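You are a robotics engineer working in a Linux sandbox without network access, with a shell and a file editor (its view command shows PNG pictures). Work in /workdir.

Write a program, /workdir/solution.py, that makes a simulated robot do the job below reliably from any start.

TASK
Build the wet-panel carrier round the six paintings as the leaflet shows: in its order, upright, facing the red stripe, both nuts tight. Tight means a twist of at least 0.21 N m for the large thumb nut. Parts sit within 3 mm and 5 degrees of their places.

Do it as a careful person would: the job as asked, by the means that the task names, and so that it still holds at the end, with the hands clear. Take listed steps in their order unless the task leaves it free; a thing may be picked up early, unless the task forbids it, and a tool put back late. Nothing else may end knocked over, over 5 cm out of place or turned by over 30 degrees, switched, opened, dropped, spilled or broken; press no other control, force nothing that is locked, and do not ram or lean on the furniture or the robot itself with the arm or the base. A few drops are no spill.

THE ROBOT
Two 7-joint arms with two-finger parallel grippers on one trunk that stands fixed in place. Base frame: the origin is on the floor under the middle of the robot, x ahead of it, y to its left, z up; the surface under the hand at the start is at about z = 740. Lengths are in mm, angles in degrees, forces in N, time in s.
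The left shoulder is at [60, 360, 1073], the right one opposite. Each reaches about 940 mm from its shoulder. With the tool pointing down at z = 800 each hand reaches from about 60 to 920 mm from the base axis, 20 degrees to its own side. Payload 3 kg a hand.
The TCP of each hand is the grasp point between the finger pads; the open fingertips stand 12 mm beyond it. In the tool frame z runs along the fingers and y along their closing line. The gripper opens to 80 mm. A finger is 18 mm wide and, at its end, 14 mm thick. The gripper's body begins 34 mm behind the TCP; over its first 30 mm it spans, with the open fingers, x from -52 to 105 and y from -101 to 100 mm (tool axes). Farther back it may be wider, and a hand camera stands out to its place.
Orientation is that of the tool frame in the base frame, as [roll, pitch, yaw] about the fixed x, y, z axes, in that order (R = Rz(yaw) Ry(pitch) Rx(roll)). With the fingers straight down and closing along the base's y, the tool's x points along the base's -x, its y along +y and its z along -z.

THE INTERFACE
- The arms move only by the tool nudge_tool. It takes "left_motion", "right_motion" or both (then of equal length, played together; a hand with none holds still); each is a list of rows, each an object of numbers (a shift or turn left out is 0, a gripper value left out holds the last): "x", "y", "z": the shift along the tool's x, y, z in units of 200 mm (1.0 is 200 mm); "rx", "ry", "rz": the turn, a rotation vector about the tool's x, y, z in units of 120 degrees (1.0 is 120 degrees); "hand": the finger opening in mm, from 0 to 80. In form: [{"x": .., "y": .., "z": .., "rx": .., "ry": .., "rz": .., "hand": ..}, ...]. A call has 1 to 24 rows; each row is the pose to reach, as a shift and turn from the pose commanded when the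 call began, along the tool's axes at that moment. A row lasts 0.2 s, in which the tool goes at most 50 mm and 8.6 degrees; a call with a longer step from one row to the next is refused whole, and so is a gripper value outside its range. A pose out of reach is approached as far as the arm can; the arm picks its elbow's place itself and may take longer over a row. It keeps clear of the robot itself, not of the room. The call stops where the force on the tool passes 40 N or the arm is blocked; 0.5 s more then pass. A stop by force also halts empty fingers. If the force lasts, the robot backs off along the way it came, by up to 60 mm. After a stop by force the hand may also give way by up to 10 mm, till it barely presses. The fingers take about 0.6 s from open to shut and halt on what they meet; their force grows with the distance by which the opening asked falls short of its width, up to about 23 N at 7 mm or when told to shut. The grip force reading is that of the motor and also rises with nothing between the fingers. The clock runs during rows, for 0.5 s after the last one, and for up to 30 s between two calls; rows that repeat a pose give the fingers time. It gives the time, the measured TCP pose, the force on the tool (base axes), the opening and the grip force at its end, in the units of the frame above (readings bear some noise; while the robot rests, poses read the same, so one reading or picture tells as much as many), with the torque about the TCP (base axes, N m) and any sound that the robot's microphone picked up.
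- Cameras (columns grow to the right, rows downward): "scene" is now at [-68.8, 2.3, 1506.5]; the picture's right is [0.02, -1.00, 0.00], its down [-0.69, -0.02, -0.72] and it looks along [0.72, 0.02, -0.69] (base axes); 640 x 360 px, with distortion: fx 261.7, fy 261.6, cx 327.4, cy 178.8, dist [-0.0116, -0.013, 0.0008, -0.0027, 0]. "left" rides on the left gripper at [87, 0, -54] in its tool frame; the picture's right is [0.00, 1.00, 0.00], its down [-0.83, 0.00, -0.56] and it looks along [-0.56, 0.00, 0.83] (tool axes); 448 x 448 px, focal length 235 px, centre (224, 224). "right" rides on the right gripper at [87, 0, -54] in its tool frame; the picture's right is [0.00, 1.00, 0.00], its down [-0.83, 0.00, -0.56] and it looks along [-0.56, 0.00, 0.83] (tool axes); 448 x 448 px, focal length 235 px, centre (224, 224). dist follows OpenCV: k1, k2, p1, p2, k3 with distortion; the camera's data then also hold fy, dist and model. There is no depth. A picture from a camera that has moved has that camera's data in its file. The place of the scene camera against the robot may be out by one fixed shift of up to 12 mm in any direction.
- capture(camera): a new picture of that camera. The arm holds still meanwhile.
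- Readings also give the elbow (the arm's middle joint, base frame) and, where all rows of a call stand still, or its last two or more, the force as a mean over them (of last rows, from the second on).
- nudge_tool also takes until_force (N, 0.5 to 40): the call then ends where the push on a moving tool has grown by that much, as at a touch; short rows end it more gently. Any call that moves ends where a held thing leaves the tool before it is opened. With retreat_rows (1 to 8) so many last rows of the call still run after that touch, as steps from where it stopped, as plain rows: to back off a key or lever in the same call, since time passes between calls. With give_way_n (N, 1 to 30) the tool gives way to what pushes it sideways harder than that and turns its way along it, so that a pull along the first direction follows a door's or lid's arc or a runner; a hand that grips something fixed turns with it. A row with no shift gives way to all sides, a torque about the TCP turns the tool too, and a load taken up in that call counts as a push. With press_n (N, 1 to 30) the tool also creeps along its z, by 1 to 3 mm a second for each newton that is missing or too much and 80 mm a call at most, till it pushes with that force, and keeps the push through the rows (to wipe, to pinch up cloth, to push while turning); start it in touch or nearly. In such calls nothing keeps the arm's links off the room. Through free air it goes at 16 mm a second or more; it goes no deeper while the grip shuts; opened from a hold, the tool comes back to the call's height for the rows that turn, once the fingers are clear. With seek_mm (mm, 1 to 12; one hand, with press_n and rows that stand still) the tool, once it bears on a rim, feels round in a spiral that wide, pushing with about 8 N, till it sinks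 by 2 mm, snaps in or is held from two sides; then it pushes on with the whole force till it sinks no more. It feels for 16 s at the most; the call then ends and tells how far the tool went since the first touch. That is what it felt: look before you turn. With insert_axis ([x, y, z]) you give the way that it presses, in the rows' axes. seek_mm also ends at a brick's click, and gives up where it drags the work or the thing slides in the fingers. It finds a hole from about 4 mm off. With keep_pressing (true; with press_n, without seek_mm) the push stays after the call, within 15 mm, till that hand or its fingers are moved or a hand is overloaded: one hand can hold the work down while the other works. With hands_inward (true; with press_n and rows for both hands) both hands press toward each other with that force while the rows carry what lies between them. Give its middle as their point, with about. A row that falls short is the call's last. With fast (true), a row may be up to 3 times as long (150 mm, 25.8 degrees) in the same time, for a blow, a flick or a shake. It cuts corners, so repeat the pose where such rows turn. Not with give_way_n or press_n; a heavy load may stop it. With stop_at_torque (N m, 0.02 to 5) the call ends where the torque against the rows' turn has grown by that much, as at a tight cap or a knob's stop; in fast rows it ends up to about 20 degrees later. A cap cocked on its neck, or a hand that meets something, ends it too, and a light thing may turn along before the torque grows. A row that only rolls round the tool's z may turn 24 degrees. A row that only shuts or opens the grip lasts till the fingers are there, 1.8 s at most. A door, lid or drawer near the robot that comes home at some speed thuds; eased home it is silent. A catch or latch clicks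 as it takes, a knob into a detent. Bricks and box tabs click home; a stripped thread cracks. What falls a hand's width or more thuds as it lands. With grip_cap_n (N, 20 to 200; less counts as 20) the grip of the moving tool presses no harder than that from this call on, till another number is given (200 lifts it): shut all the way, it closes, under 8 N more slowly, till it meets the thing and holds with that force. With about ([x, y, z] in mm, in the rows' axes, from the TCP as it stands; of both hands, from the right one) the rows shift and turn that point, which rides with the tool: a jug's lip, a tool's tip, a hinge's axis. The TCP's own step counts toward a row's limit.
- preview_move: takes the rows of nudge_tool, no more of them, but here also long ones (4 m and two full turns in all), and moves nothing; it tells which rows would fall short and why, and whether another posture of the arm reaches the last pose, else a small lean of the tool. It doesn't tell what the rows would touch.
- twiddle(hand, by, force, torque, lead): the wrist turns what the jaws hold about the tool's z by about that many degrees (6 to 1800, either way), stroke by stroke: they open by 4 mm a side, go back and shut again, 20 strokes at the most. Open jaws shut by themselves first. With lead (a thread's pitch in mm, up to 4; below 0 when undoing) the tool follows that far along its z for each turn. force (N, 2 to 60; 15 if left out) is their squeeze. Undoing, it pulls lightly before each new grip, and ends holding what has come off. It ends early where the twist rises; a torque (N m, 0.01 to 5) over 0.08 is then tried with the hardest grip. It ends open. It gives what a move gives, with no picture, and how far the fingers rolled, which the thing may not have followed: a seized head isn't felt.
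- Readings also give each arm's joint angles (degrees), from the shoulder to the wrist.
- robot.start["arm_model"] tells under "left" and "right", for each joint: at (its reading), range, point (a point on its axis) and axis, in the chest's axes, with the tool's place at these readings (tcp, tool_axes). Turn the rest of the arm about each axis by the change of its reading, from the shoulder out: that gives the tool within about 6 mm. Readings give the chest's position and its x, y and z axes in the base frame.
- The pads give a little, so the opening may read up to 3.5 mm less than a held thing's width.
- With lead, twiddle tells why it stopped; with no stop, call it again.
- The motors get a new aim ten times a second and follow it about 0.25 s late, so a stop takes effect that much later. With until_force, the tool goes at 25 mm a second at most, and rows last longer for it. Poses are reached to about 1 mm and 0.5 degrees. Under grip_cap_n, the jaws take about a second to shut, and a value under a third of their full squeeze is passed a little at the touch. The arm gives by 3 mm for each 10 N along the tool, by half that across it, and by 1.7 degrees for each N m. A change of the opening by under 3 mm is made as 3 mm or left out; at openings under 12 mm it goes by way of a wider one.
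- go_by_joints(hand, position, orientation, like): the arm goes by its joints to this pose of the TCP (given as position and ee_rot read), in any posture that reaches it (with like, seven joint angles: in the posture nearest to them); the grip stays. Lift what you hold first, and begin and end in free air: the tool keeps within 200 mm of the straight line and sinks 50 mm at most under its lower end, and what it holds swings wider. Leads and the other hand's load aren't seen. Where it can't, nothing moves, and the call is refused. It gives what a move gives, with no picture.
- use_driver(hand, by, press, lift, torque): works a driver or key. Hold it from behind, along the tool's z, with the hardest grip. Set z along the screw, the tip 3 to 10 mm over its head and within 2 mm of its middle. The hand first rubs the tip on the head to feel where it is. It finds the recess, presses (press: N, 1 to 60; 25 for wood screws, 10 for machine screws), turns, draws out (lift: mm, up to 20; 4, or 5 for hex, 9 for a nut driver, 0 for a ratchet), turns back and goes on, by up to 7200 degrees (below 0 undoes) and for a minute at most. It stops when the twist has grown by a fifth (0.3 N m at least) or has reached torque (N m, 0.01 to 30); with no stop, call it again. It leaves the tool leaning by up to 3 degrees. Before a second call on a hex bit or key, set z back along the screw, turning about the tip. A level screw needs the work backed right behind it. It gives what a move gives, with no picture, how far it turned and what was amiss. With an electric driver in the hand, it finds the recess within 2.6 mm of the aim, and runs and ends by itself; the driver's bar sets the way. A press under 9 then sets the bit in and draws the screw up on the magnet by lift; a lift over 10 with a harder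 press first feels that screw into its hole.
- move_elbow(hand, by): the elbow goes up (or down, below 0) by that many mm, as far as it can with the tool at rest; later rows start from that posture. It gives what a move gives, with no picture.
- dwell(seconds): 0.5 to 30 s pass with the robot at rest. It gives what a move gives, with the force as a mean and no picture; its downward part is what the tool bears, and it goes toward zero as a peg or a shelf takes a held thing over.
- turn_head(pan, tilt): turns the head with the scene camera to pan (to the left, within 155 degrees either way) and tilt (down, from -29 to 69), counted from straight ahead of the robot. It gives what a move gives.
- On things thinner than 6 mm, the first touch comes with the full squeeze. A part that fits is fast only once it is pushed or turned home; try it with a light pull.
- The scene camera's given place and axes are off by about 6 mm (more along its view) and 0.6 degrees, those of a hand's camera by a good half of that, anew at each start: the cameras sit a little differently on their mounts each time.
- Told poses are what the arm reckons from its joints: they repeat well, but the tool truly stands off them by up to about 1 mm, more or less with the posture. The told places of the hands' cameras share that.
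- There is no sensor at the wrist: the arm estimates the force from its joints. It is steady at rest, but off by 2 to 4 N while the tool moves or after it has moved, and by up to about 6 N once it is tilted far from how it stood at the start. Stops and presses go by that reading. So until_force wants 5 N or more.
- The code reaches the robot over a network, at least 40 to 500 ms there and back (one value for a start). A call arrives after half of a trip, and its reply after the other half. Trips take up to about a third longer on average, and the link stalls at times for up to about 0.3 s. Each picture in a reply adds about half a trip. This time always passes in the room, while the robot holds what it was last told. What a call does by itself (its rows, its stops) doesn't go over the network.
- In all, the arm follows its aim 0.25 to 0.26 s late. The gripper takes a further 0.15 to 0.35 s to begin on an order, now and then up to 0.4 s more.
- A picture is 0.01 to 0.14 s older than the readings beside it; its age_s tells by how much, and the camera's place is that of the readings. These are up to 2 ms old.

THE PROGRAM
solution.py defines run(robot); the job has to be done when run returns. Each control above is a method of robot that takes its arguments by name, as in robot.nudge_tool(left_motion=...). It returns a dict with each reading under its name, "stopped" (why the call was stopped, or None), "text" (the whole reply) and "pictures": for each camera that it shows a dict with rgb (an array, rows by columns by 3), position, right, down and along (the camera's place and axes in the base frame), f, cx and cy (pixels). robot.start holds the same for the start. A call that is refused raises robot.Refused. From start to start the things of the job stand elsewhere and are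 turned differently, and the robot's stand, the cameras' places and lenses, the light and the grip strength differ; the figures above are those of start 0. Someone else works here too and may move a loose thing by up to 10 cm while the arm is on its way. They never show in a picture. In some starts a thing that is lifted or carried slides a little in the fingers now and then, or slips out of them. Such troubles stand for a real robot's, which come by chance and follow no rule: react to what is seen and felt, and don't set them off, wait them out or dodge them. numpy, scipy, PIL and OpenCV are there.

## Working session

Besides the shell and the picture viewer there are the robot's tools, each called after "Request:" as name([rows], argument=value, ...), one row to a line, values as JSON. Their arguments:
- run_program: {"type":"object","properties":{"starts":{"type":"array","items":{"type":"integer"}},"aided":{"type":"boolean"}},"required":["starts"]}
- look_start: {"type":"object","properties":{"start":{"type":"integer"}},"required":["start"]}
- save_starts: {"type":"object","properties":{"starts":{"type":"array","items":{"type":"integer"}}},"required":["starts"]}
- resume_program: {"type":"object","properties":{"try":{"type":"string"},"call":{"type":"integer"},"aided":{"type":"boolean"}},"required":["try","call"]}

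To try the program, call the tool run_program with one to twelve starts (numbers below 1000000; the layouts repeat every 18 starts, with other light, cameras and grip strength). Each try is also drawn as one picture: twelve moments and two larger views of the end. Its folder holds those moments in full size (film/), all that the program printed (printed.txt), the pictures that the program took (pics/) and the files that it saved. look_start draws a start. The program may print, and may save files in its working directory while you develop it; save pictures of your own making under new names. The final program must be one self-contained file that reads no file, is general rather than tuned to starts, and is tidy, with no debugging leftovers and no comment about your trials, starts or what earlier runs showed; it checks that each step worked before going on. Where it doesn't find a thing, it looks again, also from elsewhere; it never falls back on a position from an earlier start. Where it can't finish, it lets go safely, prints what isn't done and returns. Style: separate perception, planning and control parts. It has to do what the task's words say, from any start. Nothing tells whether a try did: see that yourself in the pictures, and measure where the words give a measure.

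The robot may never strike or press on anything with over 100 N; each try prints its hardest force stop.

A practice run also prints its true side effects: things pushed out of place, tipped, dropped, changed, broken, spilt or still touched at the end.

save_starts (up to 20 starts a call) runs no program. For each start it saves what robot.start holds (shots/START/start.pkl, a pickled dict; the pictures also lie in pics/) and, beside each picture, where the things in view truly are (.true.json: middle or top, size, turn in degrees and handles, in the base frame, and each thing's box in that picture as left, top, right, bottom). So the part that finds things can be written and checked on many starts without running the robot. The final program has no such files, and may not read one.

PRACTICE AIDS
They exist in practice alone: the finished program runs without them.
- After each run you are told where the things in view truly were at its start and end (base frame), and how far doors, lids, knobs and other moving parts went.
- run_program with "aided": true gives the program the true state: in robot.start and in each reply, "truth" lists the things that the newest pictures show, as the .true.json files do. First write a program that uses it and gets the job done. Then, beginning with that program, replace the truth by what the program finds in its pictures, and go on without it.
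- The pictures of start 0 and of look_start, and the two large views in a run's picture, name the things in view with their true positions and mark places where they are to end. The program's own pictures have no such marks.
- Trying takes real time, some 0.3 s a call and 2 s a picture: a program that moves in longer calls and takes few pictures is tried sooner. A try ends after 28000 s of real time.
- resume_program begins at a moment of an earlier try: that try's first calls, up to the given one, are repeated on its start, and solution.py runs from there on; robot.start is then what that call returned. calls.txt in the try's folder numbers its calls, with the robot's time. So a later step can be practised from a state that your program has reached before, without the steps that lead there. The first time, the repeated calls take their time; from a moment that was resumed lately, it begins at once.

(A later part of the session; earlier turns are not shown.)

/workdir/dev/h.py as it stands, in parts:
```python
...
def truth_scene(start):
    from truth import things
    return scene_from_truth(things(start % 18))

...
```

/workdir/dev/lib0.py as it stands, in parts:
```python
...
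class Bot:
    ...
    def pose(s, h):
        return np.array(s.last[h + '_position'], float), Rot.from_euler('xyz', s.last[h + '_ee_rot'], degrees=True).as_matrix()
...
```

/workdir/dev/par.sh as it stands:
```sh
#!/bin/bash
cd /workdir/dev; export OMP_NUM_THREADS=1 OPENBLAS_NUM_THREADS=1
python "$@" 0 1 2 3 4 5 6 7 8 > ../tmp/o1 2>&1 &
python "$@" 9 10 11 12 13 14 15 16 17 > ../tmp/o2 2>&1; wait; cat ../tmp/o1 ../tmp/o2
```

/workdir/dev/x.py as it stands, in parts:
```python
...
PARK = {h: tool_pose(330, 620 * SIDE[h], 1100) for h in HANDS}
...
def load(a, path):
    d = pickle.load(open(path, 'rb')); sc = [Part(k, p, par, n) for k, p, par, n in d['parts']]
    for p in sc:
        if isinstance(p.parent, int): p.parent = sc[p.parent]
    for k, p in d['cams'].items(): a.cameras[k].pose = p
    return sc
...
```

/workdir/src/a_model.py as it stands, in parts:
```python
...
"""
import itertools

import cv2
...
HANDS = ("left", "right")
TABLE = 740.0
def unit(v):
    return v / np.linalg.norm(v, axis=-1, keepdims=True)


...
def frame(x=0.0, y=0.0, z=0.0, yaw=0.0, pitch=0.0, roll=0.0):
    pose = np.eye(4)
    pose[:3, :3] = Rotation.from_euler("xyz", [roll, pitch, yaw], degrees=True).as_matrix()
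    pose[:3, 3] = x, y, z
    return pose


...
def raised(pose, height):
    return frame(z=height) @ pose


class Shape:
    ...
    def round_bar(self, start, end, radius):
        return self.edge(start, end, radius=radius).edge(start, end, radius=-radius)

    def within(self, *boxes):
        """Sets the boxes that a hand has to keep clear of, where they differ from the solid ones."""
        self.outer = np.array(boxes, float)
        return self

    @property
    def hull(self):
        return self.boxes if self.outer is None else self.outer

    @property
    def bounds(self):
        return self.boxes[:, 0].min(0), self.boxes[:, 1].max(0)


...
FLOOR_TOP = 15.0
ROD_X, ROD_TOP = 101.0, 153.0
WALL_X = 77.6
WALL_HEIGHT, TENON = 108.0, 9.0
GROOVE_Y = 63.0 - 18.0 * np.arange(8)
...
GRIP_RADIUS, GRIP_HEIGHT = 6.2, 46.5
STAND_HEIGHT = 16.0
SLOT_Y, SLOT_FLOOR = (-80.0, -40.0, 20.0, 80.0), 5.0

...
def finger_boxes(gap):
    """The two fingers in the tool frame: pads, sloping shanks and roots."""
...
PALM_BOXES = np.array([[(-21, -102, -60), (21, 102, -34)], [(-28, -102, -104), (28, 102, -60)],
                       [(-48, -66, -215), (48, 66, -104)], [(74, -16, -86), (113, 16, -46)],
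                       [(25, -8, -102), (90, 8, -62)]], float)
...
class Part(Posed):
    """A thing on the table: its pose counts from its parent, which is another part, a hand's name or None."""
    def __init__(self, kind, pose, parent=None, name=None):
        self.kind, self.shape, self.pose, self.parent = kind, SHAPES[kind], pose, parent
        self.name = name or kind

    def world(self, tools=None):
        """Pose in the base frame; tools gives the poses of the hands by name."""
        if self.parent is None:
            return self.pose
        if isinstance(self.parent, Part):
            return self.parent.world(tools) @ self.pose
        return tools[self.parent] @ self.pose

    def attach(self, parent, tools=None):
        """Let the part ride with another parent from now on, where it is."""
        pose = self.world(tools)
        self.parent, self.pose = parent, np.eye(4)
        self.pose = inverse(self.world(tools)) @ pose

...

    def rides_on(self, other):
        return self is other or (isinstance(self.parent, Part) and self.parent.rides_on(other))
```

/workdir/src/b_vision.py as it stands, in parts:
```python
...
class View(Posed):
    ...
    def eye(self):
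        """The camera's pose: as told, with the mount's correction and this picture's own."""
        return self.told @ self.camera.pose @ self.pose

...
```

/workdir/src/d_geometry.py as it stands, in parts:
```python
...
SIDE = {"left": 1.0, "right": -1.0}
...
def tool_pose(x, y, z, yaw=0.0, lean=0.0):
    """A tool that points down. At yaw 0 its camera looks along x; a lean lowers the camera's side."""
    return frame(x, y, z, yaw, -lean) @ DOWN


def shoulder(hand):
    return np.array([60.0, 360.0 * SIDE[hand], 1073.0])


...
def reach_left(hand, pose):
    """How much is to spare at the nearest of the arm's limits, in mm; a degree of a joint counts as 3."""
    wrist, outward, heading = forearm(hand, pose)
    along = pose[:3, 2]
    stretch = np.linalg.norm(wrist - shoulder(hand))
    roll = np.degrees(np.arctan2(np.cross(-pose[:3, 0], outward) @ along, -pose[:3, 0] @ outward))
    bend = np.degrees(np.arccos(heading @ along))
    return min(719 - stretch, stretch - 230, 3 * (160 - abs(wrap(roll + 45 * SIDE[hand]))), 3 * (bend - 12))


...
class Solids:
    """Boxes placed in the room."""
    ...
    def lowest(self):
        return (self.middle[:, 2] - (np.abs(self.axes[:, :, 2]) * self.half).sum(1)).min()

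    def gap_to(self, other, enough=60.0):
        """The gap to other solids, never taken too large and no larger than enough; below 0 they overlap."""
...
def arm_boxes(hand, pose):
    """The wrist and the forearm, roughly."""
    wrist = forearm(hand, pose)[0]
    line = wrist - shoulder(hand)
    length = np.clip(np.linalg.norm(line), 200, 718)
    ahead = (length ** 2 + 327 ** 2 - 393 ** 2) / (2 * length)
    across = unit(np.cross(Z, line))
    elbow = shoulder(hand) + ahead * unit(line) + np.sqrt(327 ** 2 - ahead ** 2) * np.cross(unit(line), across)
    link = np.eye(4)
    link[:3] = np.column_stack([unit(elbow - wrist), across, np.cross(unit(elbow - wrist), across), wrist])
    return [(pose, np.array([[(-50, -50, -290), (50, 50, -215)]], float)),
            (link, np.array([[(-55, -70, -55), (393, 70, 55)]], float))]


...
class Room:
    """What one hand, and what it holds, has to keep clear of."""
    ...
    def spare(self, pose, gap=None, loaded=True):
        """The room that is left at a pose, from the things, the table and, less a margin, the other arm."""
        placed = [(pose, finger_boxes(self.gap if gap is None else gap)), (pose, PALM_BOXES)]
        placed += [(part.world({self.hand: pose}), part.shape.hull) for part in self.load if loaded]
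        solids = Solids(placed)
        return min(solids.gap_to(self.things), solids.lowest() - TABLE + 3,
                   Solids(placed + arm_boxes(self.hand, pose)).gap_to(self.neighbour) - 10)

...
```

```bash
cd /workdir && python - <<'E'
s=open('src/d_geometry.py').read()
s=s.replace('''        solids = Solids(placed)
        return min(solids.gap_to(self.things), solids.lowest() - TABLE + 3,
                   Solids(placed + arm_boxes(self.hand, pose)).gap_to(self.neighbour) - 10)''','''        solids = Solids(placed + arm_boxes(self.hand, pose))
        height = solids.lowest() - TABLE
        return min(solids.gap_to(self.things), solids.gap_to(self.neighbour) - 10, 10 * height, height + 10)''')
s=s.replace("The room that is left at a pose, from the things, the table and, less a margin, the other arm.","The room left at a pose from the things, from the other arm less a margin, and from the well-known table.")
s=s.replace('''    roll = np.degrees(np.arctan2(np.cross(-pose[:3, 0], outward) @ along, -pose[:3, 0] @ outward))''','''    roll = np.degrees(np.arctan2(-pose[:3, 1] @ outward, -pose[:3, 0] @ outward))''')
s=s.replace('''    across = unit(np.cross(Z, line))
    elbow = shoulder(hand) + ahead * unit(line) + np.sqrt(327 ** 2 - ahead ** 2) * np.cross(unit(line), across)
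    link = np.eye(4)
    link[:3] = np.column_stack([unit(elbow - wrist), across, np.cross(unit(elbow - wrist), across), wrist])
''','''    rise = np.arctan2(line[2], np.hypot(*line[:2])) - np.arctan2(np.sqrt(327 ** 2 - ahead ** 2), length - ahead)
    link = frame(*wrist, np.degrees(np.arctan2(line[1], line[0])), -np.degrees(rise))
''').replace("(link, np.array([[(-55, -70, -55), (393, 70, 55)]], float))","(link, np.array([[(-393, -70, -55), (55, 70, 55)]], float))")
s=s.replace('''def shoulder(hand):''','''PARK = {hand: tool_pose(330, 620 * SIDE[hand], 1100) for hand in HANDS}


def shoulder(hand):''')
open('src/d_geometry.py','w').write(s)
s=open('src/a_model.py').read()
s=s.replace('''    pose = np.eye(4)
    pose[:3, :3] = Rotation.from_euler("xyz", [roll, pitch, yaw], degrees=True).as_matrix()
    pose[:3, 3] = x, y, z
    return pose
''','''    angles = np.radians([yaw, pitch, roll])
    (cy, cp, cr), (sy, sp, sr) = np.cos(angles).tolist(), np.sin(angles).tolist()
    return np.array([[cy * cp, cy * sp * sr - sy * cr, cy * sp * cr + sy * sr, x],
                     [sy * cp, sy * sp * sr + cy * cr, sy * sp * cr - cy * sr, y],
                     [-sp, cp * sr, cp * cr, z], [0, 0, 0, 1]])
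''')
s=s.replace("import itertools\n","import copy\nimport itertools\nfrom collections import namedtuple\n")
s=s.replace("STAND_HEIGHT = 16.0\n","BAR_SEAT, HANDLE_SEAT, NUT_SEAT, THREAD_START = 119.0, 131.0, 136.0, 143.0\nSTAND_HEIGHT = 16.0\n")
s=s.replace('''    def rides_on(self, other):''','''    @property
    def base(self):
        """The part that stands on the table and bears this one."""
        return self.parent.base if isinstance(self.parent, Part) else self

    def rides_on(self, other):''')
s=s.replace('''        self.name = name or kind

''','''        self.name = name or kind

    def __deepcopy__(self, memo):
        return Part(self.kind, self.pose, copy.deepcopy(self.parent, memo), self.name)

''')
open('src/a_model.py','w').write(s)
E
sed -i '/^PARK/d' dev/x.py
cat > src/e_planning.py <<'E'


# =====================================================================================
# Planning: grips, places and the site to build on
# =====================================================================================

Grip = namedtuple("Grip", "cost end pose")
Choice = namedtuple("Choice", "cost hand part grip seat")
Chore = namedtuple("Chore", "part goal")

# For each kind: the opening to come with, the width between the pads, the opening to let go with, the
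# lift that frees it, and the heights above its seat at which it goes in and at which it may be let go.
Handling = namedtuple("Handling", "opening width release lift entry drop")
HANDLING = {
    "wall": Handling(44, 16, 30, 18, 14, 0),
    "guard": Handling(22, 4, 12, 22, 114, 25),
    "painting": Handling(24, 4, 12, 22, 114, 19),
    "bar": Handling(70, 48, 62, 12, 54, 0),
    "handle": Handling(34, 12.4, 26, 12, 42, 0),
    "nut": Handling(44, 27, 38, 12, 25, 7),
    "floor": Handling(36, 6, 30, 0, 0, 0),
}
SMALL = ("nut", "handle", "bar")

# The leaflet's steps: the name of the part, and its places on the floor, each with the poses that fill it.
LEAFLET = [("wall", [[frame(side * WALL_X, 0, FLOOR_TOP, 90 + 90 * side)] for side in (-1, 1)]),
           ("guard", [[frame(0, y, FLOOR_TOP, turn) for turn in (0, 180)] for y in GROOVE_Y[[0, -1]]])]
LEAFLET += [(colour + " painting", [[frame(0, y, FLOOR_TOP)]])
            for colour, y in zip(("purple", "blue", "green", "yellow", "orange", "red"), GROOVE_Y[1:])]
LEAFLET += [("bar", [[frame(0, 0, BAR_SEAT, turn) for turn in (0, 180)]]),
            ("handle", [[frame(0, 0, HANDLE_SEAT, turn) for turn in (0, 180)]]),
            ("nut", [[frame(side * ROD_X, 0, NUT_SEAT, turn) for turn in range(0, 360, 45)] for side in (-1, 1)])]


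def grip_list(ends, *ways):
    """Grips from each end of a part. A way is a cost, a shift along the part, a height and a lean."""
    return sorted((Grip(cost, end, frame(yaw=end) @ tool_pose(shift, 0, height, 0, lean))
                   for end in ends for cost, shift, height, lean in ways), key=lambda grip: grip.cost)


GRIPS = {
    "wall": grip_list((90, -90), (0, -27, 107, 0), (1, -45, 107, 0), (2, 27, 107, 0), (3, -45, 107, 15)),
    "guard": grip_list((0, 180), (0, 72, 28, -50), (0.3, 75, 33, -42), (0.6, 75, 37, -35), (1, 77, 34, -55), (1.5, 78, 39, -28)),
    "painting": grip_list((0, 180), (0, 0, 96, 0), (0.5, -20, 96, 0), (1.5, -40, 96, 0)),
    "bar": grip_list((0, 180), (0, -30, 13.5, 0), (0.5, -52, 13.5, 0), (0.5, -5, 13.5, 0), (1.5, 25, 13.5, 0),
                     (2, 52, 13.5, 0), (2, -48, 15.5, 15), (3, 45, 16.5, -30)),
    "handle": grip_list((0, 180), (0, -22, 44.5, 0), (0.5, 0, 44.5, 0), (1.5, 22, 44.5, 0), (2, -22, 44.5, 15)),
    "nut": grip_list(range(0, 360, 15), (0, 0, 17, 0), (2, -1, 17, 14), (2, 1, 17, -14), (4, 2, 17, -28)),
    "floor": grip_list(range(0, 360, 30), (0, 0, 143, 0), (1, 0, 143, -18), (2, 0, 143, -35), (2, 0, 150, 0)),
}
STROKE = 44.0
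TRAIL = 240.0


def upright_grip(grip):
    """The grip in the middle of a guard that follows the one at its corner."""
    return frame(yaw=grip.end) @ tool_pose(0, 0, 33, 0, -20)


def perch(seat):
    """Where a guard stands on the walls, beside its groove, while the fingers slide to its middle."""
    return frame(0, -9 * np.sign(seat[1, 3]), WALL_HEIGHT) @ seat


def empty_room(hand, parts):
    return Room(hand, parts, PARK, {name: 80.0 for name in HANDS})


def strain(room, poses, opening, enough=12.0):
    """The cost of coming near the limits of reach and room at these poses; infinite beyond them."""
    reach = min(reach_left(room.hand, pose) for pose in poses)
    if reach < 4:
        return np.inf
    spare = min(room.spare(pose, opening, loaded=False) for pose in poses)
    return np.inf if spare < 2 else (max(24 - reach, 0) / 10) ** 2 + (max(enough - spare, 0) / 5) ** 2


def taking_poses(pose, grip, kind):
    tool = pose @ grip.pose
    return [tool, tool @ frame(z=-25), raised(tool, HANDLING[kind].lift + 15)]


def seating_strain(room, kind, grip, floor, seat):
    """The cost of bringing a part to its seat with a grip."""
    handling = HANDLING[kind]
    if floor is None:
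        return strain(room, taking_poses(seat, grip, kind), handling.release)
    held = upright_grip(grip) if kind == "guard" else grip.pose
    poses = [raised(floor @ seat @ held, height) for height in (handling.drop, handling.entry)]
    if kind == "guard":
        poses.append(floor @ perch(seat) @ grip.pose)
    return strain(room, poses, handling.release, 4.0)


def choose(parts, part, seats, floor=None, hands=HANDS):
    """The best hand, grip and seat for a part. The seats count from the floor's pose, or else lie on the table."""
    best = Choice(np.inf, None, part, None, None)
    for hand in hands:
        room = empty_room(hand, [thing for thing in parts if thing is not part])
        bias = np.linalg.norm(part.world()[:3, 3] - shoulder(hand)) / 2000
        for grip in GRIPS[part.kind]:
            if grip.cost + bias >= best.cost:
                break
            cost = grip.cost + bias + strain(room, taking_poses(part.world(), grip, part.kind), HANDLING[part.kind].opening)
            for seat in seats:
                total = cost + seating_strain(room, part.kind, grip, floor, seat) if cost < best.cost else np.inf
                if total < best.cost:
                    best = Choice(total, hand, part, grip, seat)
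    return best


def of_kind(parts, *kinds):
    return [part for part in parts if part.kind in kinds]


def floor_of(parts):
    return of_kind(parts, "floor")[0]


def open_steps(parts):
    """The leaflet's steps that are still to do: the parts that are left for each, and its empty places."""
    floor = floor_of(parts)
    for name, places in LEAFLET:
        named = [part for part in parts if part.name == name]
        empty = [seats for seats in places
                 if not any(part.parent is floor and np.linalg.norm((part.pose - seats[0])[:2, 3]) < 8 for part in named)]
        if empty:
            yield [part for part in named if part.parent is not floor], empty


def next_choice(parts, left, places):
    """The first move of the cheapest pairing of the parts that are left for a step with its places."""
    floor, pairings = floor_of(parts).pose, []
    for order in itertools.permutations(left):
        choices = sorted((choose(parts, part, seats, floor) for part, seats in zip(order, places)), key=lambda c: c.cost)
        pairings.append((sum(min(choice.cost, 1000) for choice in choices), choices[0]))
    return min(pairings, key=lambda pairing: pairing[0])[1]


def turning_choice(parts, side):
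    """The cost, the hand and the yaw on the floor about which it can turn a nut to and fro."""
    floor, answers = floor_of(parts).pose, []
    for hand, yaw in itertools.product(HANDS, (0, 180)):
        poses = [floor @ tool_pose(side * ROD_X, 0, NUT_SEAT + 20, yaw + turn) for turn in (-STROKE, 0, STROKE)]
        answers.append((strain(empty_room(hand, of_kind(parts, "leaflet")), poses, 38)
                        - min(reach_left(hand, pose) for pose in poses) / 2000, hand, yaw))
    return min(answers)


def rehearse(parts):
    """Goes through the open steps on copies. Returns their cost, the hand's boxes at the grips, and the first failure."""
    twins = copy.deepcopy(parts)
    total, boxes = sum(turning_choice(twins, side)[0] for side in (-1, 1)), []
    if total == np.inf:
        return total, boxes, floor_of(parts)
    for step in range(len(parts)):
        for left, places in itertools.islice(open_steps(twins), 1):
            choice = next_choice(twins, left, places)
            if choice.hand is None:
                return np.inf, boxes, parts[twins.index(choice.part)]
            total += choice.cost
            tool = choice.part.world() @ choice.grip.pose
            boxes += [(tool, PALM_BOXES), (tool, finger_boxes(HANDLING[choice.part.kind].opening))]
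            choice.part.parent, choice.part.pose = floor_of(twins), choice.seat
    return total, boxes, None
E
cat > dev/t21.py <<'E'
from h import *
import time
for i in map(int,sys.argv[1:]):
    sc=scene(i); out=[]
    for p in sc:
        if p.kind in ('wall','guard','painting','bar','handle','nut'):
            rest=[q for q in sc if q is not p and not (q.kind=='wall' and p.kind!='wall') and not(q.kind in('painting','guard') and p.kind in SMALL) and q.kind!='floor' and not (p.kind=='nut' and q.kind in('bar','handle'))]
            b=min((g.cost+strain(empty_room(h,rest),taking_poses(p.world(),g,p.kind),HANDLING[p.kind].opening),h[0],g.cost) for h in HANDS for g in GRIPS[p.kind])
            if b[0]>0.2: out.append('%s %s %.1f(%.1f)'%(p.name.split()[0],b[1],b[0],b[2]))
    t=time.time(); r=rehearse(sc); print(i,'%.1f'%r[0],r[2] and r[2].name,'t%.1f'%(time.time()-t),out)
E
cat >> dev/h.py <<'E'

def scene(i):
    """true layout with parents and names"""
    sc=truth_scene(i)
    for p,n in zip([p for p in sc if p.kind=='painting'],('purple','blue','green','yellow','orange','red')): p.name=n+' painting'
    for p in sc:
        for kinds,base in ((('wall',),'stand'),(('guard','painting'),'rack')):
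            if p.kind in kinds: p.attach(min([b for b in sc if b.kind==base],key=lambda b:np.linalg.norm(b.pose[:3,3]-p.pose[:3,3])))
    sc.append(Part('leaflet',frame(990,117,TABLE,-86) if i==11 else pickle.load(open(f'/workdir/tmp/leaf{i}.pkl','rb'))))
    return sc
E
dev/par.sh t21.py
```

```text
0 inf floor t0.0 ['guard l 2.4(1.0)', 'guard r 2.8(1.0)', 'green l inf(0.0)']
1 inf purple painting t0.1 ['guard l 2.3(1.0)', 'guard r 2.7(1.0)', 'nut l 2.0(2.0)', 'nut r 1.2(0.0)']
2 inf purple painting t0.1 ['guard l 2.3(1.0)', 'guard l 2.3(1.0)', 'yellow l 0.6(0.0)']
3 inf guard t0.1 ['guard l 2.2(1.0)', 'guard l 2.2(1.0)']
4 inf guard t0.1 ['guard l 2.7(1.0)', 'guard r 2.7(1.0)', 'nut r 4.0(4.0)']
5 inf floor t0.0 ['guard l 2.4(1.0)', 'guard r 2.4(1.0)', 'purple r 4.8(1.5)', 'green l inf(0.0)']
6 17.7 None t0.8 ['guard l 2.2(1.0)', 'guard r 2.4(1.0)', 'yellow l 2.9(0.0)']
7 inf floor t0.0 ['guard l 2.7(1.0)', 'guard r 2.4(1.0)', 'green r 2.4(0.5)', 'yellow l 2.1(1.5)', 'bar r 0.5(0.5)']
8 inf floor t0.0 ['guard l 2.4(1.0)', 'guard l 2.4(1.0)', 'purple r 1.5(0.5)', 'green l inf(0.0)']
9 9.6 None t0.2 ['guard l 2.5(1.0)', 'guard r 2.4(1.0)']
10 inf wall t0.0 ['guard l 2.4(1.0)', 'wall r 1.6(1.0)', 'guard r 2.5(1.0)']
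11 inf guard t0.1 ['guard l 2.4(1.0)', 'guard l 2.8(1.0)', 'green r 0.9(0.5)']
12 inf floor t0.0 ['guard l 2.4(1.0)', 'guard l 2.3(1.0)', 'green l inf(0.0)']
13 inf guard t0.1 ['guard l 2.3(1.0)', 'guard r 2.7(1.0)']
14 inf guard t0.1 ['guard l 2.4(1.0)', 'guard r 2.8(1.0)']
15 11.9 None t0.3 ['guard l 2.4(1.0)', 'guard r 2.4(1.0)']
16 inf guard t0.1 ['guard l 2.7(1.0)', 'guard l 2.4(1.0)']
17 inf guard t0.1 ['guard l 2.2(1.0)', 'guard r 2.4(1.0)']
```

```bash
cd /workdir && ls && ls src dev && wc -l src/* && cat src/a_model.py
```

```text
__pycache__
dev
pics
runs
shots
solution.py
src
start0
tmp
dev:
__pycache__
e1.py
e10.py
e11.py
e12.py
e13.py
e14.py
e15.py
e2.py
e3.py
e4.py
e5.py
e6.py
e7.py
e8.py
e9.py
h.py
lg.sh
lib0.py
mk.sh
ov.py
par.sh
sheet.py
show.py
t1.py
t10.py
t11.py
t12.py
t13.py
t14.py
t15.py
t16.py
t17.py
t18.py
t19.py
t2.py
t20.py
t21.py
t3.py
t4.py
t5.py
t6.py
t7.py
t8.py
t9.py
truth.py
x.py

src:
a_model.py
b_vision.py
c_finding.py
d_geometry.py
e_planning.py
f_control.py
  315 src/a_model.py
  264 src/b_vision.py
  255 src/c_finding.py
  220 src/d_geometry.py
  165 src/e_planning.py
  136 src/f_control.py
 1355 total
"""Builds the wet-panel carrier round its six paintings, as the leaflet shows.

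Parts of the program:
  models      the shapes of the parts and of the hand
  perception  finds the parts in pictures and fits their poses to the edges seen
  planning    reach, clearance and the choice of grips and of the place to work at
  control     arm and gripper moves
  the job     the leaflet's steps, each one checked before the next begins

Lengths are in mm and angles in degrees, unless a name or a comment says otherwise.
"""
import copy
import itertools
from collections import namedtuple

import cv2
import numpy as np
from scipy.ndimage import gaussian_filter1d, map_coordinates
from scipy.optimize import linear_sum_assignment
from scipy.spatial import cKDTree
from scipy.spatial.transform import Rotation

# =====================================================================================
# Models
# =====================================================================================

X, Y, Z = np.eye(3)
HANDS = ("left", "right")
TABLE = 740.0


def unit(v):
    return v / np.linalg.norm(v, axis=-1, keepdims=True)


def wrap(angle, period=360.0):
    return (angle + period / 2) % period - period / 2


def frame(x=0.0, y=0.0, z=0.0, yaw=0.0, pitch=0.0, roll=0.0):
    angles = np.radians([yaw, pitch, roll])
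    (cy, cp, cr), (sy, sp, sr) = np.cos(angles).tolist(), np.sin(angles).tolist()
    return np.array([[cy * cp, cy * sp * sr - sy * cr, cy * sp * cr + sy * sr, x],
                     [sy * cp, sy * sp * sr + cy * cr, sy * sp * cr - cy * sr, y],
                     [-sp, cp * sr, cp * cr, z], [0, 0, 0, 1]])


def from_twist(twist):
    """Pose from a shift and a rotation vector (degrees)."""
    pose = np.eye(4)
    pose[:3, :3] = Rotation.from_rotvec(twist[3:], degrees=True).as_matrix()
    pose[:3, 3] = twist[:3]
    return pose


def to_twist(pose):
    return np.r_[pose[:3, 3], Rotation.from_matrix(pose[:3, :3]).as_rotvec(degrees=True)]


def inverse(pose):
    back = np.eye(4)
    back[:3, :3] = pose[:3, :3].T
    back[:3, 3] = -pose[:3, :3].T @ pose[:3, 3]
    return back


def apply(pose, points):
    return np.asarray(points, float) @ pose[:3, :3].T + pose[:3, 3]


def yaw_of(pose):
    return np.degrees(np.arctan2(pose[1, 0], pose[0, 0]))


def tilt_of(pose):
    """Angle between a part's own upward axis and the vertical."""
    return np.degrees(np.arccos(np.clip(pose[2, 2], -1, 1)))


def raised(pose, height):
    return frame(z=height) @ pose


class Shape:
    """A part as solid boxes, which hide things, and short pieces of edge, which show in pictures.

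    A piece has a middle, a direction, a length, the way to its darker side if that is
    known, and a radius if it is the axis of a round bar, of which the outline shows.
    """

    PIECE = 11.0

    def __init__(self):
        self.boxes = np.zeros((0, 2, 3))
        self.pieces = np.zeros((0, 11))
        self.outer = None

    def solid(self, low, high):
        self.boxes = np.concatenate([self.boxes, [np.sort([low, high], axis=0)]])
        return self

    def edge(self, start, end, dark=(0, 0, 0), radius=0.0):
        start, end = np.array(start, float), np.array(end, float)
        length = np.linalg.norm(end - start)
        count = int(np.ceil(length / self.PIECE))
        rows = [np.r_[start + (end - start) * (i + 0.5) / count, (end - start) / length, length / count, dark, radius]
                for i in range(count)]
        self.pieces = np.vstack([self.pieces, rows])
        return self

    def outline(self, corners, dark_inside=False):
        corners = np.array(corners, float)
        for start, end in zip(corners, np.roll(corners, -1, axis=0)):
            self.edge(start, end, unit(corners.mean(0) - (start + end) / 2) * dark_inside)
        return self

    def rectangle(self, x0, x1, y0, y1, z, dark_inside=False):
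        return self.outline([(x0, y0, z), (x1, y0, z), (x1, y1, z), (x0, y1, z)], dark_inside)

    def circle(self, x, y, z, radius, count, dark_inside=False):
        angles = np.arange(count) * 2 * np.pi / count
        reach = radius * (1 + 1 / np.cos(np.pi / count)) / 2
        return self.outline([(x + reach * np.cos(a), y + reach * np.sin(a), z) for a in angles], dark_inside)

    def block(self, x0, x1, y0, y1, z0, z1):
        self.solid((x0, y0, z0), (x1, y1, z1))
        self.rectangle(x0, x1, y0, y1, z0).rectangle(x0, x1, y0, y1, z1)
        for x, y in itertools.product((x0, x1), (y0, y1)):
            self.edge((x, y, z0), (x, y, z1))
        return self

    def round_bar(self, start, end, radius):
        return self.edge(start, end, radius=radius).edge(start, end, radius=-radius)

    def within(self, *boxes):
        """Sets the boxes that a hand has to keep clear of, where they differ from the solid ones."""
        self.outer = np.array(boxes, float)
        return self

    @property
    def hull(self):
        return self.boxes if self.outer is None else self.outer

    @property
    def bounds(self):
        return self.boxes[:, 0].min(0), self.boxes[:, 1].max(0)


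# Each part has its origin in the middle of the face that it stands on. The floor's stripe and the
# painted side of a panel look along -y, the grooves of a wall along +x.
FLOOR_TOP = 15.0
ROD_X, ROD_TOP = 101.0, 153.0
WALL_X = 77.6
WALL_HEIGHT, TENON = 108.0, 9.0
GROOVE_Y = 63.0 - 18.0 * np.arange(8)
GROOVE_WIDTH, GROOVE_MOUTH, GROOVE_DEPTH = 4.9, 6.2, 6.0
PAINTING_HEIGHT, GUARD_HEIGHT = 100.0, 36.0
BAR_HEIGHT, BAR_PAD, PLATE_HEIGHT, HANDLE_HEIGHT, NUT_HEIGHT = 12.0, 4.0, 5.0, 55.0, 14.0
GRIP_RADIUS, GRIP_HEIGHT = 6.2, 46.5
BAR_SEAT, HANDLE_SEAT, NUT_SEAT, THREAD_START = 119.0, 131.0, 136.0, 143.0
STAND_HEIGHT = 16.0
SLOT_Y, SLOT_FLOOR = (-80.0, -40.0, 20.0, 80.0), 5.0


def floor_shape():
    shape = Shape().block(-116, 116, -83, 83, 0, FLOOR_TOP)
    for side in (-1, 1):
        shape.rectangle(side * WALL_X - 4.35, side * WALL_X + 4.35, -50.3, 50.3, FLOOR_TOP, dark_inside=True)
        shape.solid((side * ROD_X - 2.1, -2.1, FLOOR_TOP), (side * ROD_X + 2.1, 2.1, ROD_TOP))
        shape.round_bar((side * ROD_X, 0, FLOOR_TOP), (side * ROD_X, 0, ROD_TOP - 2), 3.0)
    shape.edge((-60, -74, FLOOR_TOP), (60, -74, FLOOR_TOP), dark=-Y)
    return shape.within(shape.boxes[0], *[((x - 3, -3, 0), (x + 3, 3, ROD_TOP)) for x in (-ROD_X, ROD_X)])


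def wall_shape():
    root = 8 - GROOVE_DEPTH
    shape = Shape().solid((-8, -76, 0), (root, 76, WALL_HEIGHT)).block(-4, 4, -50, 50, -TENON, 0)
    limits = np.r_[-76, np.sort(np.r_[GROOVE_Y - GROOVE_WIDTH / 2, GROOVE_Y + GROOVE_WIDTH / 2]), 76]
    for z in (0, WALL_HEIGHT):
        shape.edge((-8, -76, z), (-8, 76, z)).edge((-8, -76, z), (8, -76, z)).edge((-8, 76, z), (8, 76, z))
    for y in (-76, 76):
        shape.edge((-8, y, 0), (-8, y, WALL_HEIGHT))
    for y0, y1 in limits.reshape(-1, 2):
        shape.solid((root, y0, 0), (8, y1, WALL_HEIGHT))
        shape.edge((8, y0, 0), (8, y1, 0)).edge((8, y0, WALL_HEIGHT), (8, y1, WALL_HEIGHT))
        for y, outward in ((y0, -Y), (y1, Y)):
            shape.edge((8, y, 0), (8, y, WALL_HEIGHT))
            if abs(y) < 76:
                lip = y - outward[1] * (GROOVE_MOUTH - GROOVE_WIDTH) / 2
                shape.edge((root, lip, WALL_HEIGHT), (8, lip, WALL_HEIGHT), dark=outward)
    for y in GROOVE_Y:
        shape.edge((root, y - GROOVE_WIDTH / 2, WALL_HEIGHT), (root, y + GROOVE_WIDTH / 2, WALL_HEIGHT), dark=X)
    return shape.within(((-8, -76, 0), (8, 76, WALL_HEIGHT)), ((-4, -50, -TENON), (4, 50, 0)))


def bar_shape():
    shape = Shape().block(-116, 116, -24, 24, BAR_PAD, BAR_HEIGHT).solid((-60, -18, 0), (60, 18, BAR_PAD))
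    for side in (-1, 1):
        shape.circle(side * ROD_X, 0, BAR_HEIGHT, 3.8, 8)
    return shape


def handle_shape():
    shape = Shape().block(-116, 116, -13, 13, 0, PLATE_HEIGHT)
    axis = GRIP_HEIGHT
    shape.round_bar((-34, 0, axis), (34, 0, axis), GRIP_RADIUS).solid((-50, -4.9, axis - 4.9), (50, 4.9, axis + 4.9))
    for side in (-1, 1):
        shape.circle(side * ROD_X, 0, PLATE_HEIGHT, 3.8, 8)
        shape.solid((side * 44, -6, PLATE_HEIGHT), (side * 57, 6, axis))
    return shape.within(shape.boxes[0], ((-57, -7, 0), (57, 7, HANDLE_HEIGHT)))


def nut_shape():
    shape = Shape().solid((-12.8, -5.3, 0), (12.8, 5.3, NUT_HEIGHT)).solid((-5.3, -12.8, 0), (5.3, 12.8, NUT_HEIGHT))
    shape.solid((-9.8, -9.8, 0), (9.8, 9.8, NUT_HEIGHT))
    shape.circle(0, 0, NUT_HEIGHT, 3.0, 8, dark_inside=True).circle(0, 0, NUT_HEIGHT, 13.8, 16).circle(0, 0, 4, 13.8, 16)
    return shape.round_bar((0, 0, 5), (0, 0, NUT_HEIGHT - 1), 14.0).within(((-14, -14, 0), (14, 14, NUT_HEIGHT)))


def leaflet_shape():
    sheet, shape = frame(0, -97, 0, roll=-30), Shape()
    for x0, x1, low, high in ((-210, 210, 8, 305), (93, 190, 18, 85)):
        shape.outline(apply(sheet, [(x0, 0, low), (x1, 0, low), (x1, 0, high), (x0, 0, high)]))
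    for height in (100, 188):
        shape.edge(*apply(sheet, [(-200, 0, height), (200, 0, height)]))
    steps = apply(sheet, np.linspace(0, 310, 9)[:, None] * Z)
    for lower, upper in zip(steps, steps[1:]):
        shape.solid((-208, upper[1] + 2, lower[2]), (208, 97, upper[2] - 6))
    return shape.within(*[((-214, lower[1], lower[2]), (214, 97, upper[2])) for lower, upper in zip(steps, steps[1:])])


SHAPES = {
    "leaflet": leaflet_shape(),
    "floor": floor_shape(),
    "wall": wall_shape(),
    "guard": Shape().block(-75, 75, -2, 2, 0, GUARD_HEIGHT),
    "painting": Shape().block(-75, 75, -2, 2, 0, PAINTING_HEIGHT),
    "bar": bar_shape(),
    "handle": handle_shape(),
    "nut": nut_shape(),
    "stand": Shape().block(-22, 22, -65, 65, 0, STAND_HEIGHT),
    "rack": Shape().block(-60, 60, -95, 95, 0, 20),
}

# The hand camera in the tool frame: picture's right, picture's down, line of sight, place.
CAMERA_MOUNT = np.array([[0, -0.8274, -0.5616, 86.6], [1, 0, 0, 0], [0, -0.5616, 0.8274, -53.6], [0, 0, 0, 1]])


def finger_boxes(gap):
    """The two fingers in the tool frame: pads, sloping shanks and roots."""
    boxes = []
    for side in (-1, 1):
        for half, inner, outer, top, bottom in ((9.2, 0, 14.5, -8, 12), (10, 4, 21, -16, -6), (11, 8, 28, -25, -14), (13, 8, 38, -46, -23)):
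            boxes.append(np.sort([(-half, side * (gap / 2 + inner), top), (half, side * (gap / 2 + outer), bottom)], 0))
    return np.array(boxes)


# Palm (lower and upper), wrist, camera and the camera's strut.
PALM_BOXES = np.array([[(-21, -102, -60), (21, 102, -34)], [(-28, -102, -104), (28, 102, -60)],
                       [(-48, -66, -215), (48, 66, -104)], [(74, -16, -86), (113, 16, -46)],
                       [(25, -8, -102), (90, 8, -62)]], float)


class Posed:
    """Something whose pose can be fitted by twists about its own axes, or about its parent's if it is held."""

    held = False

    def shift(self, twist):
        self.pose = from_twist(twist) @ self.pose if self.held else self.pose @ from_twist(twist)

    def shift_since(self, pose):
        return to_twist(self.pose @ inverse(pose) if self.held else inverse(pose) @ self.pose)


class Part(Posed):
    """A thing on the table: its pose counts from its parent, which is another part, a hand's name or None."""

    def __init__(self, kind, pose, parent=None, name=None):
        self.kind, self.shape, self.pose, self.parent = kind, SHAPES[kind], pose, parent
        self.name = name or kind

    def __deepcopy__(self, memo):
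        return Part(self.kind, self.pose, copy.deepcopy(self.parent, memo), self.name)

    def world(self, tools=None):
        """Pose in the base frame; tools gives the poses of the hands by name."""
        if self.parent is None:
            return self.pose
        if isinstance(self.parent, Part):
            return self.parent.world(tools) @ self.pose
        return tools[self.parent] @ self.pose

    def attach(self, parent, tools=None):
        """Let the part ride with another parent from now on, where it is."""
        pose = self.world(tools)
        self.parent, self.pose = parent, np.eye(4)
        self.pose = inverse(self.world(tools)) @ pose

    @property
    def held(self):
        return self.parent in HANDS

    @property
    def holder(self):
        """The name of the hand that carries the part, or None."""
        return self.parent.holder if isinstance(self.parent, Part) else self.parent

    @property
    def base(self):
        """The part that stands on the table and bears this one."""
        return self.parent.base if isinstance(self.parent, Part) else self

    def rides_on(self, other):
        return self is other or (isinstance(self.parent, Part) and self.parent.rides_on(other))
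```

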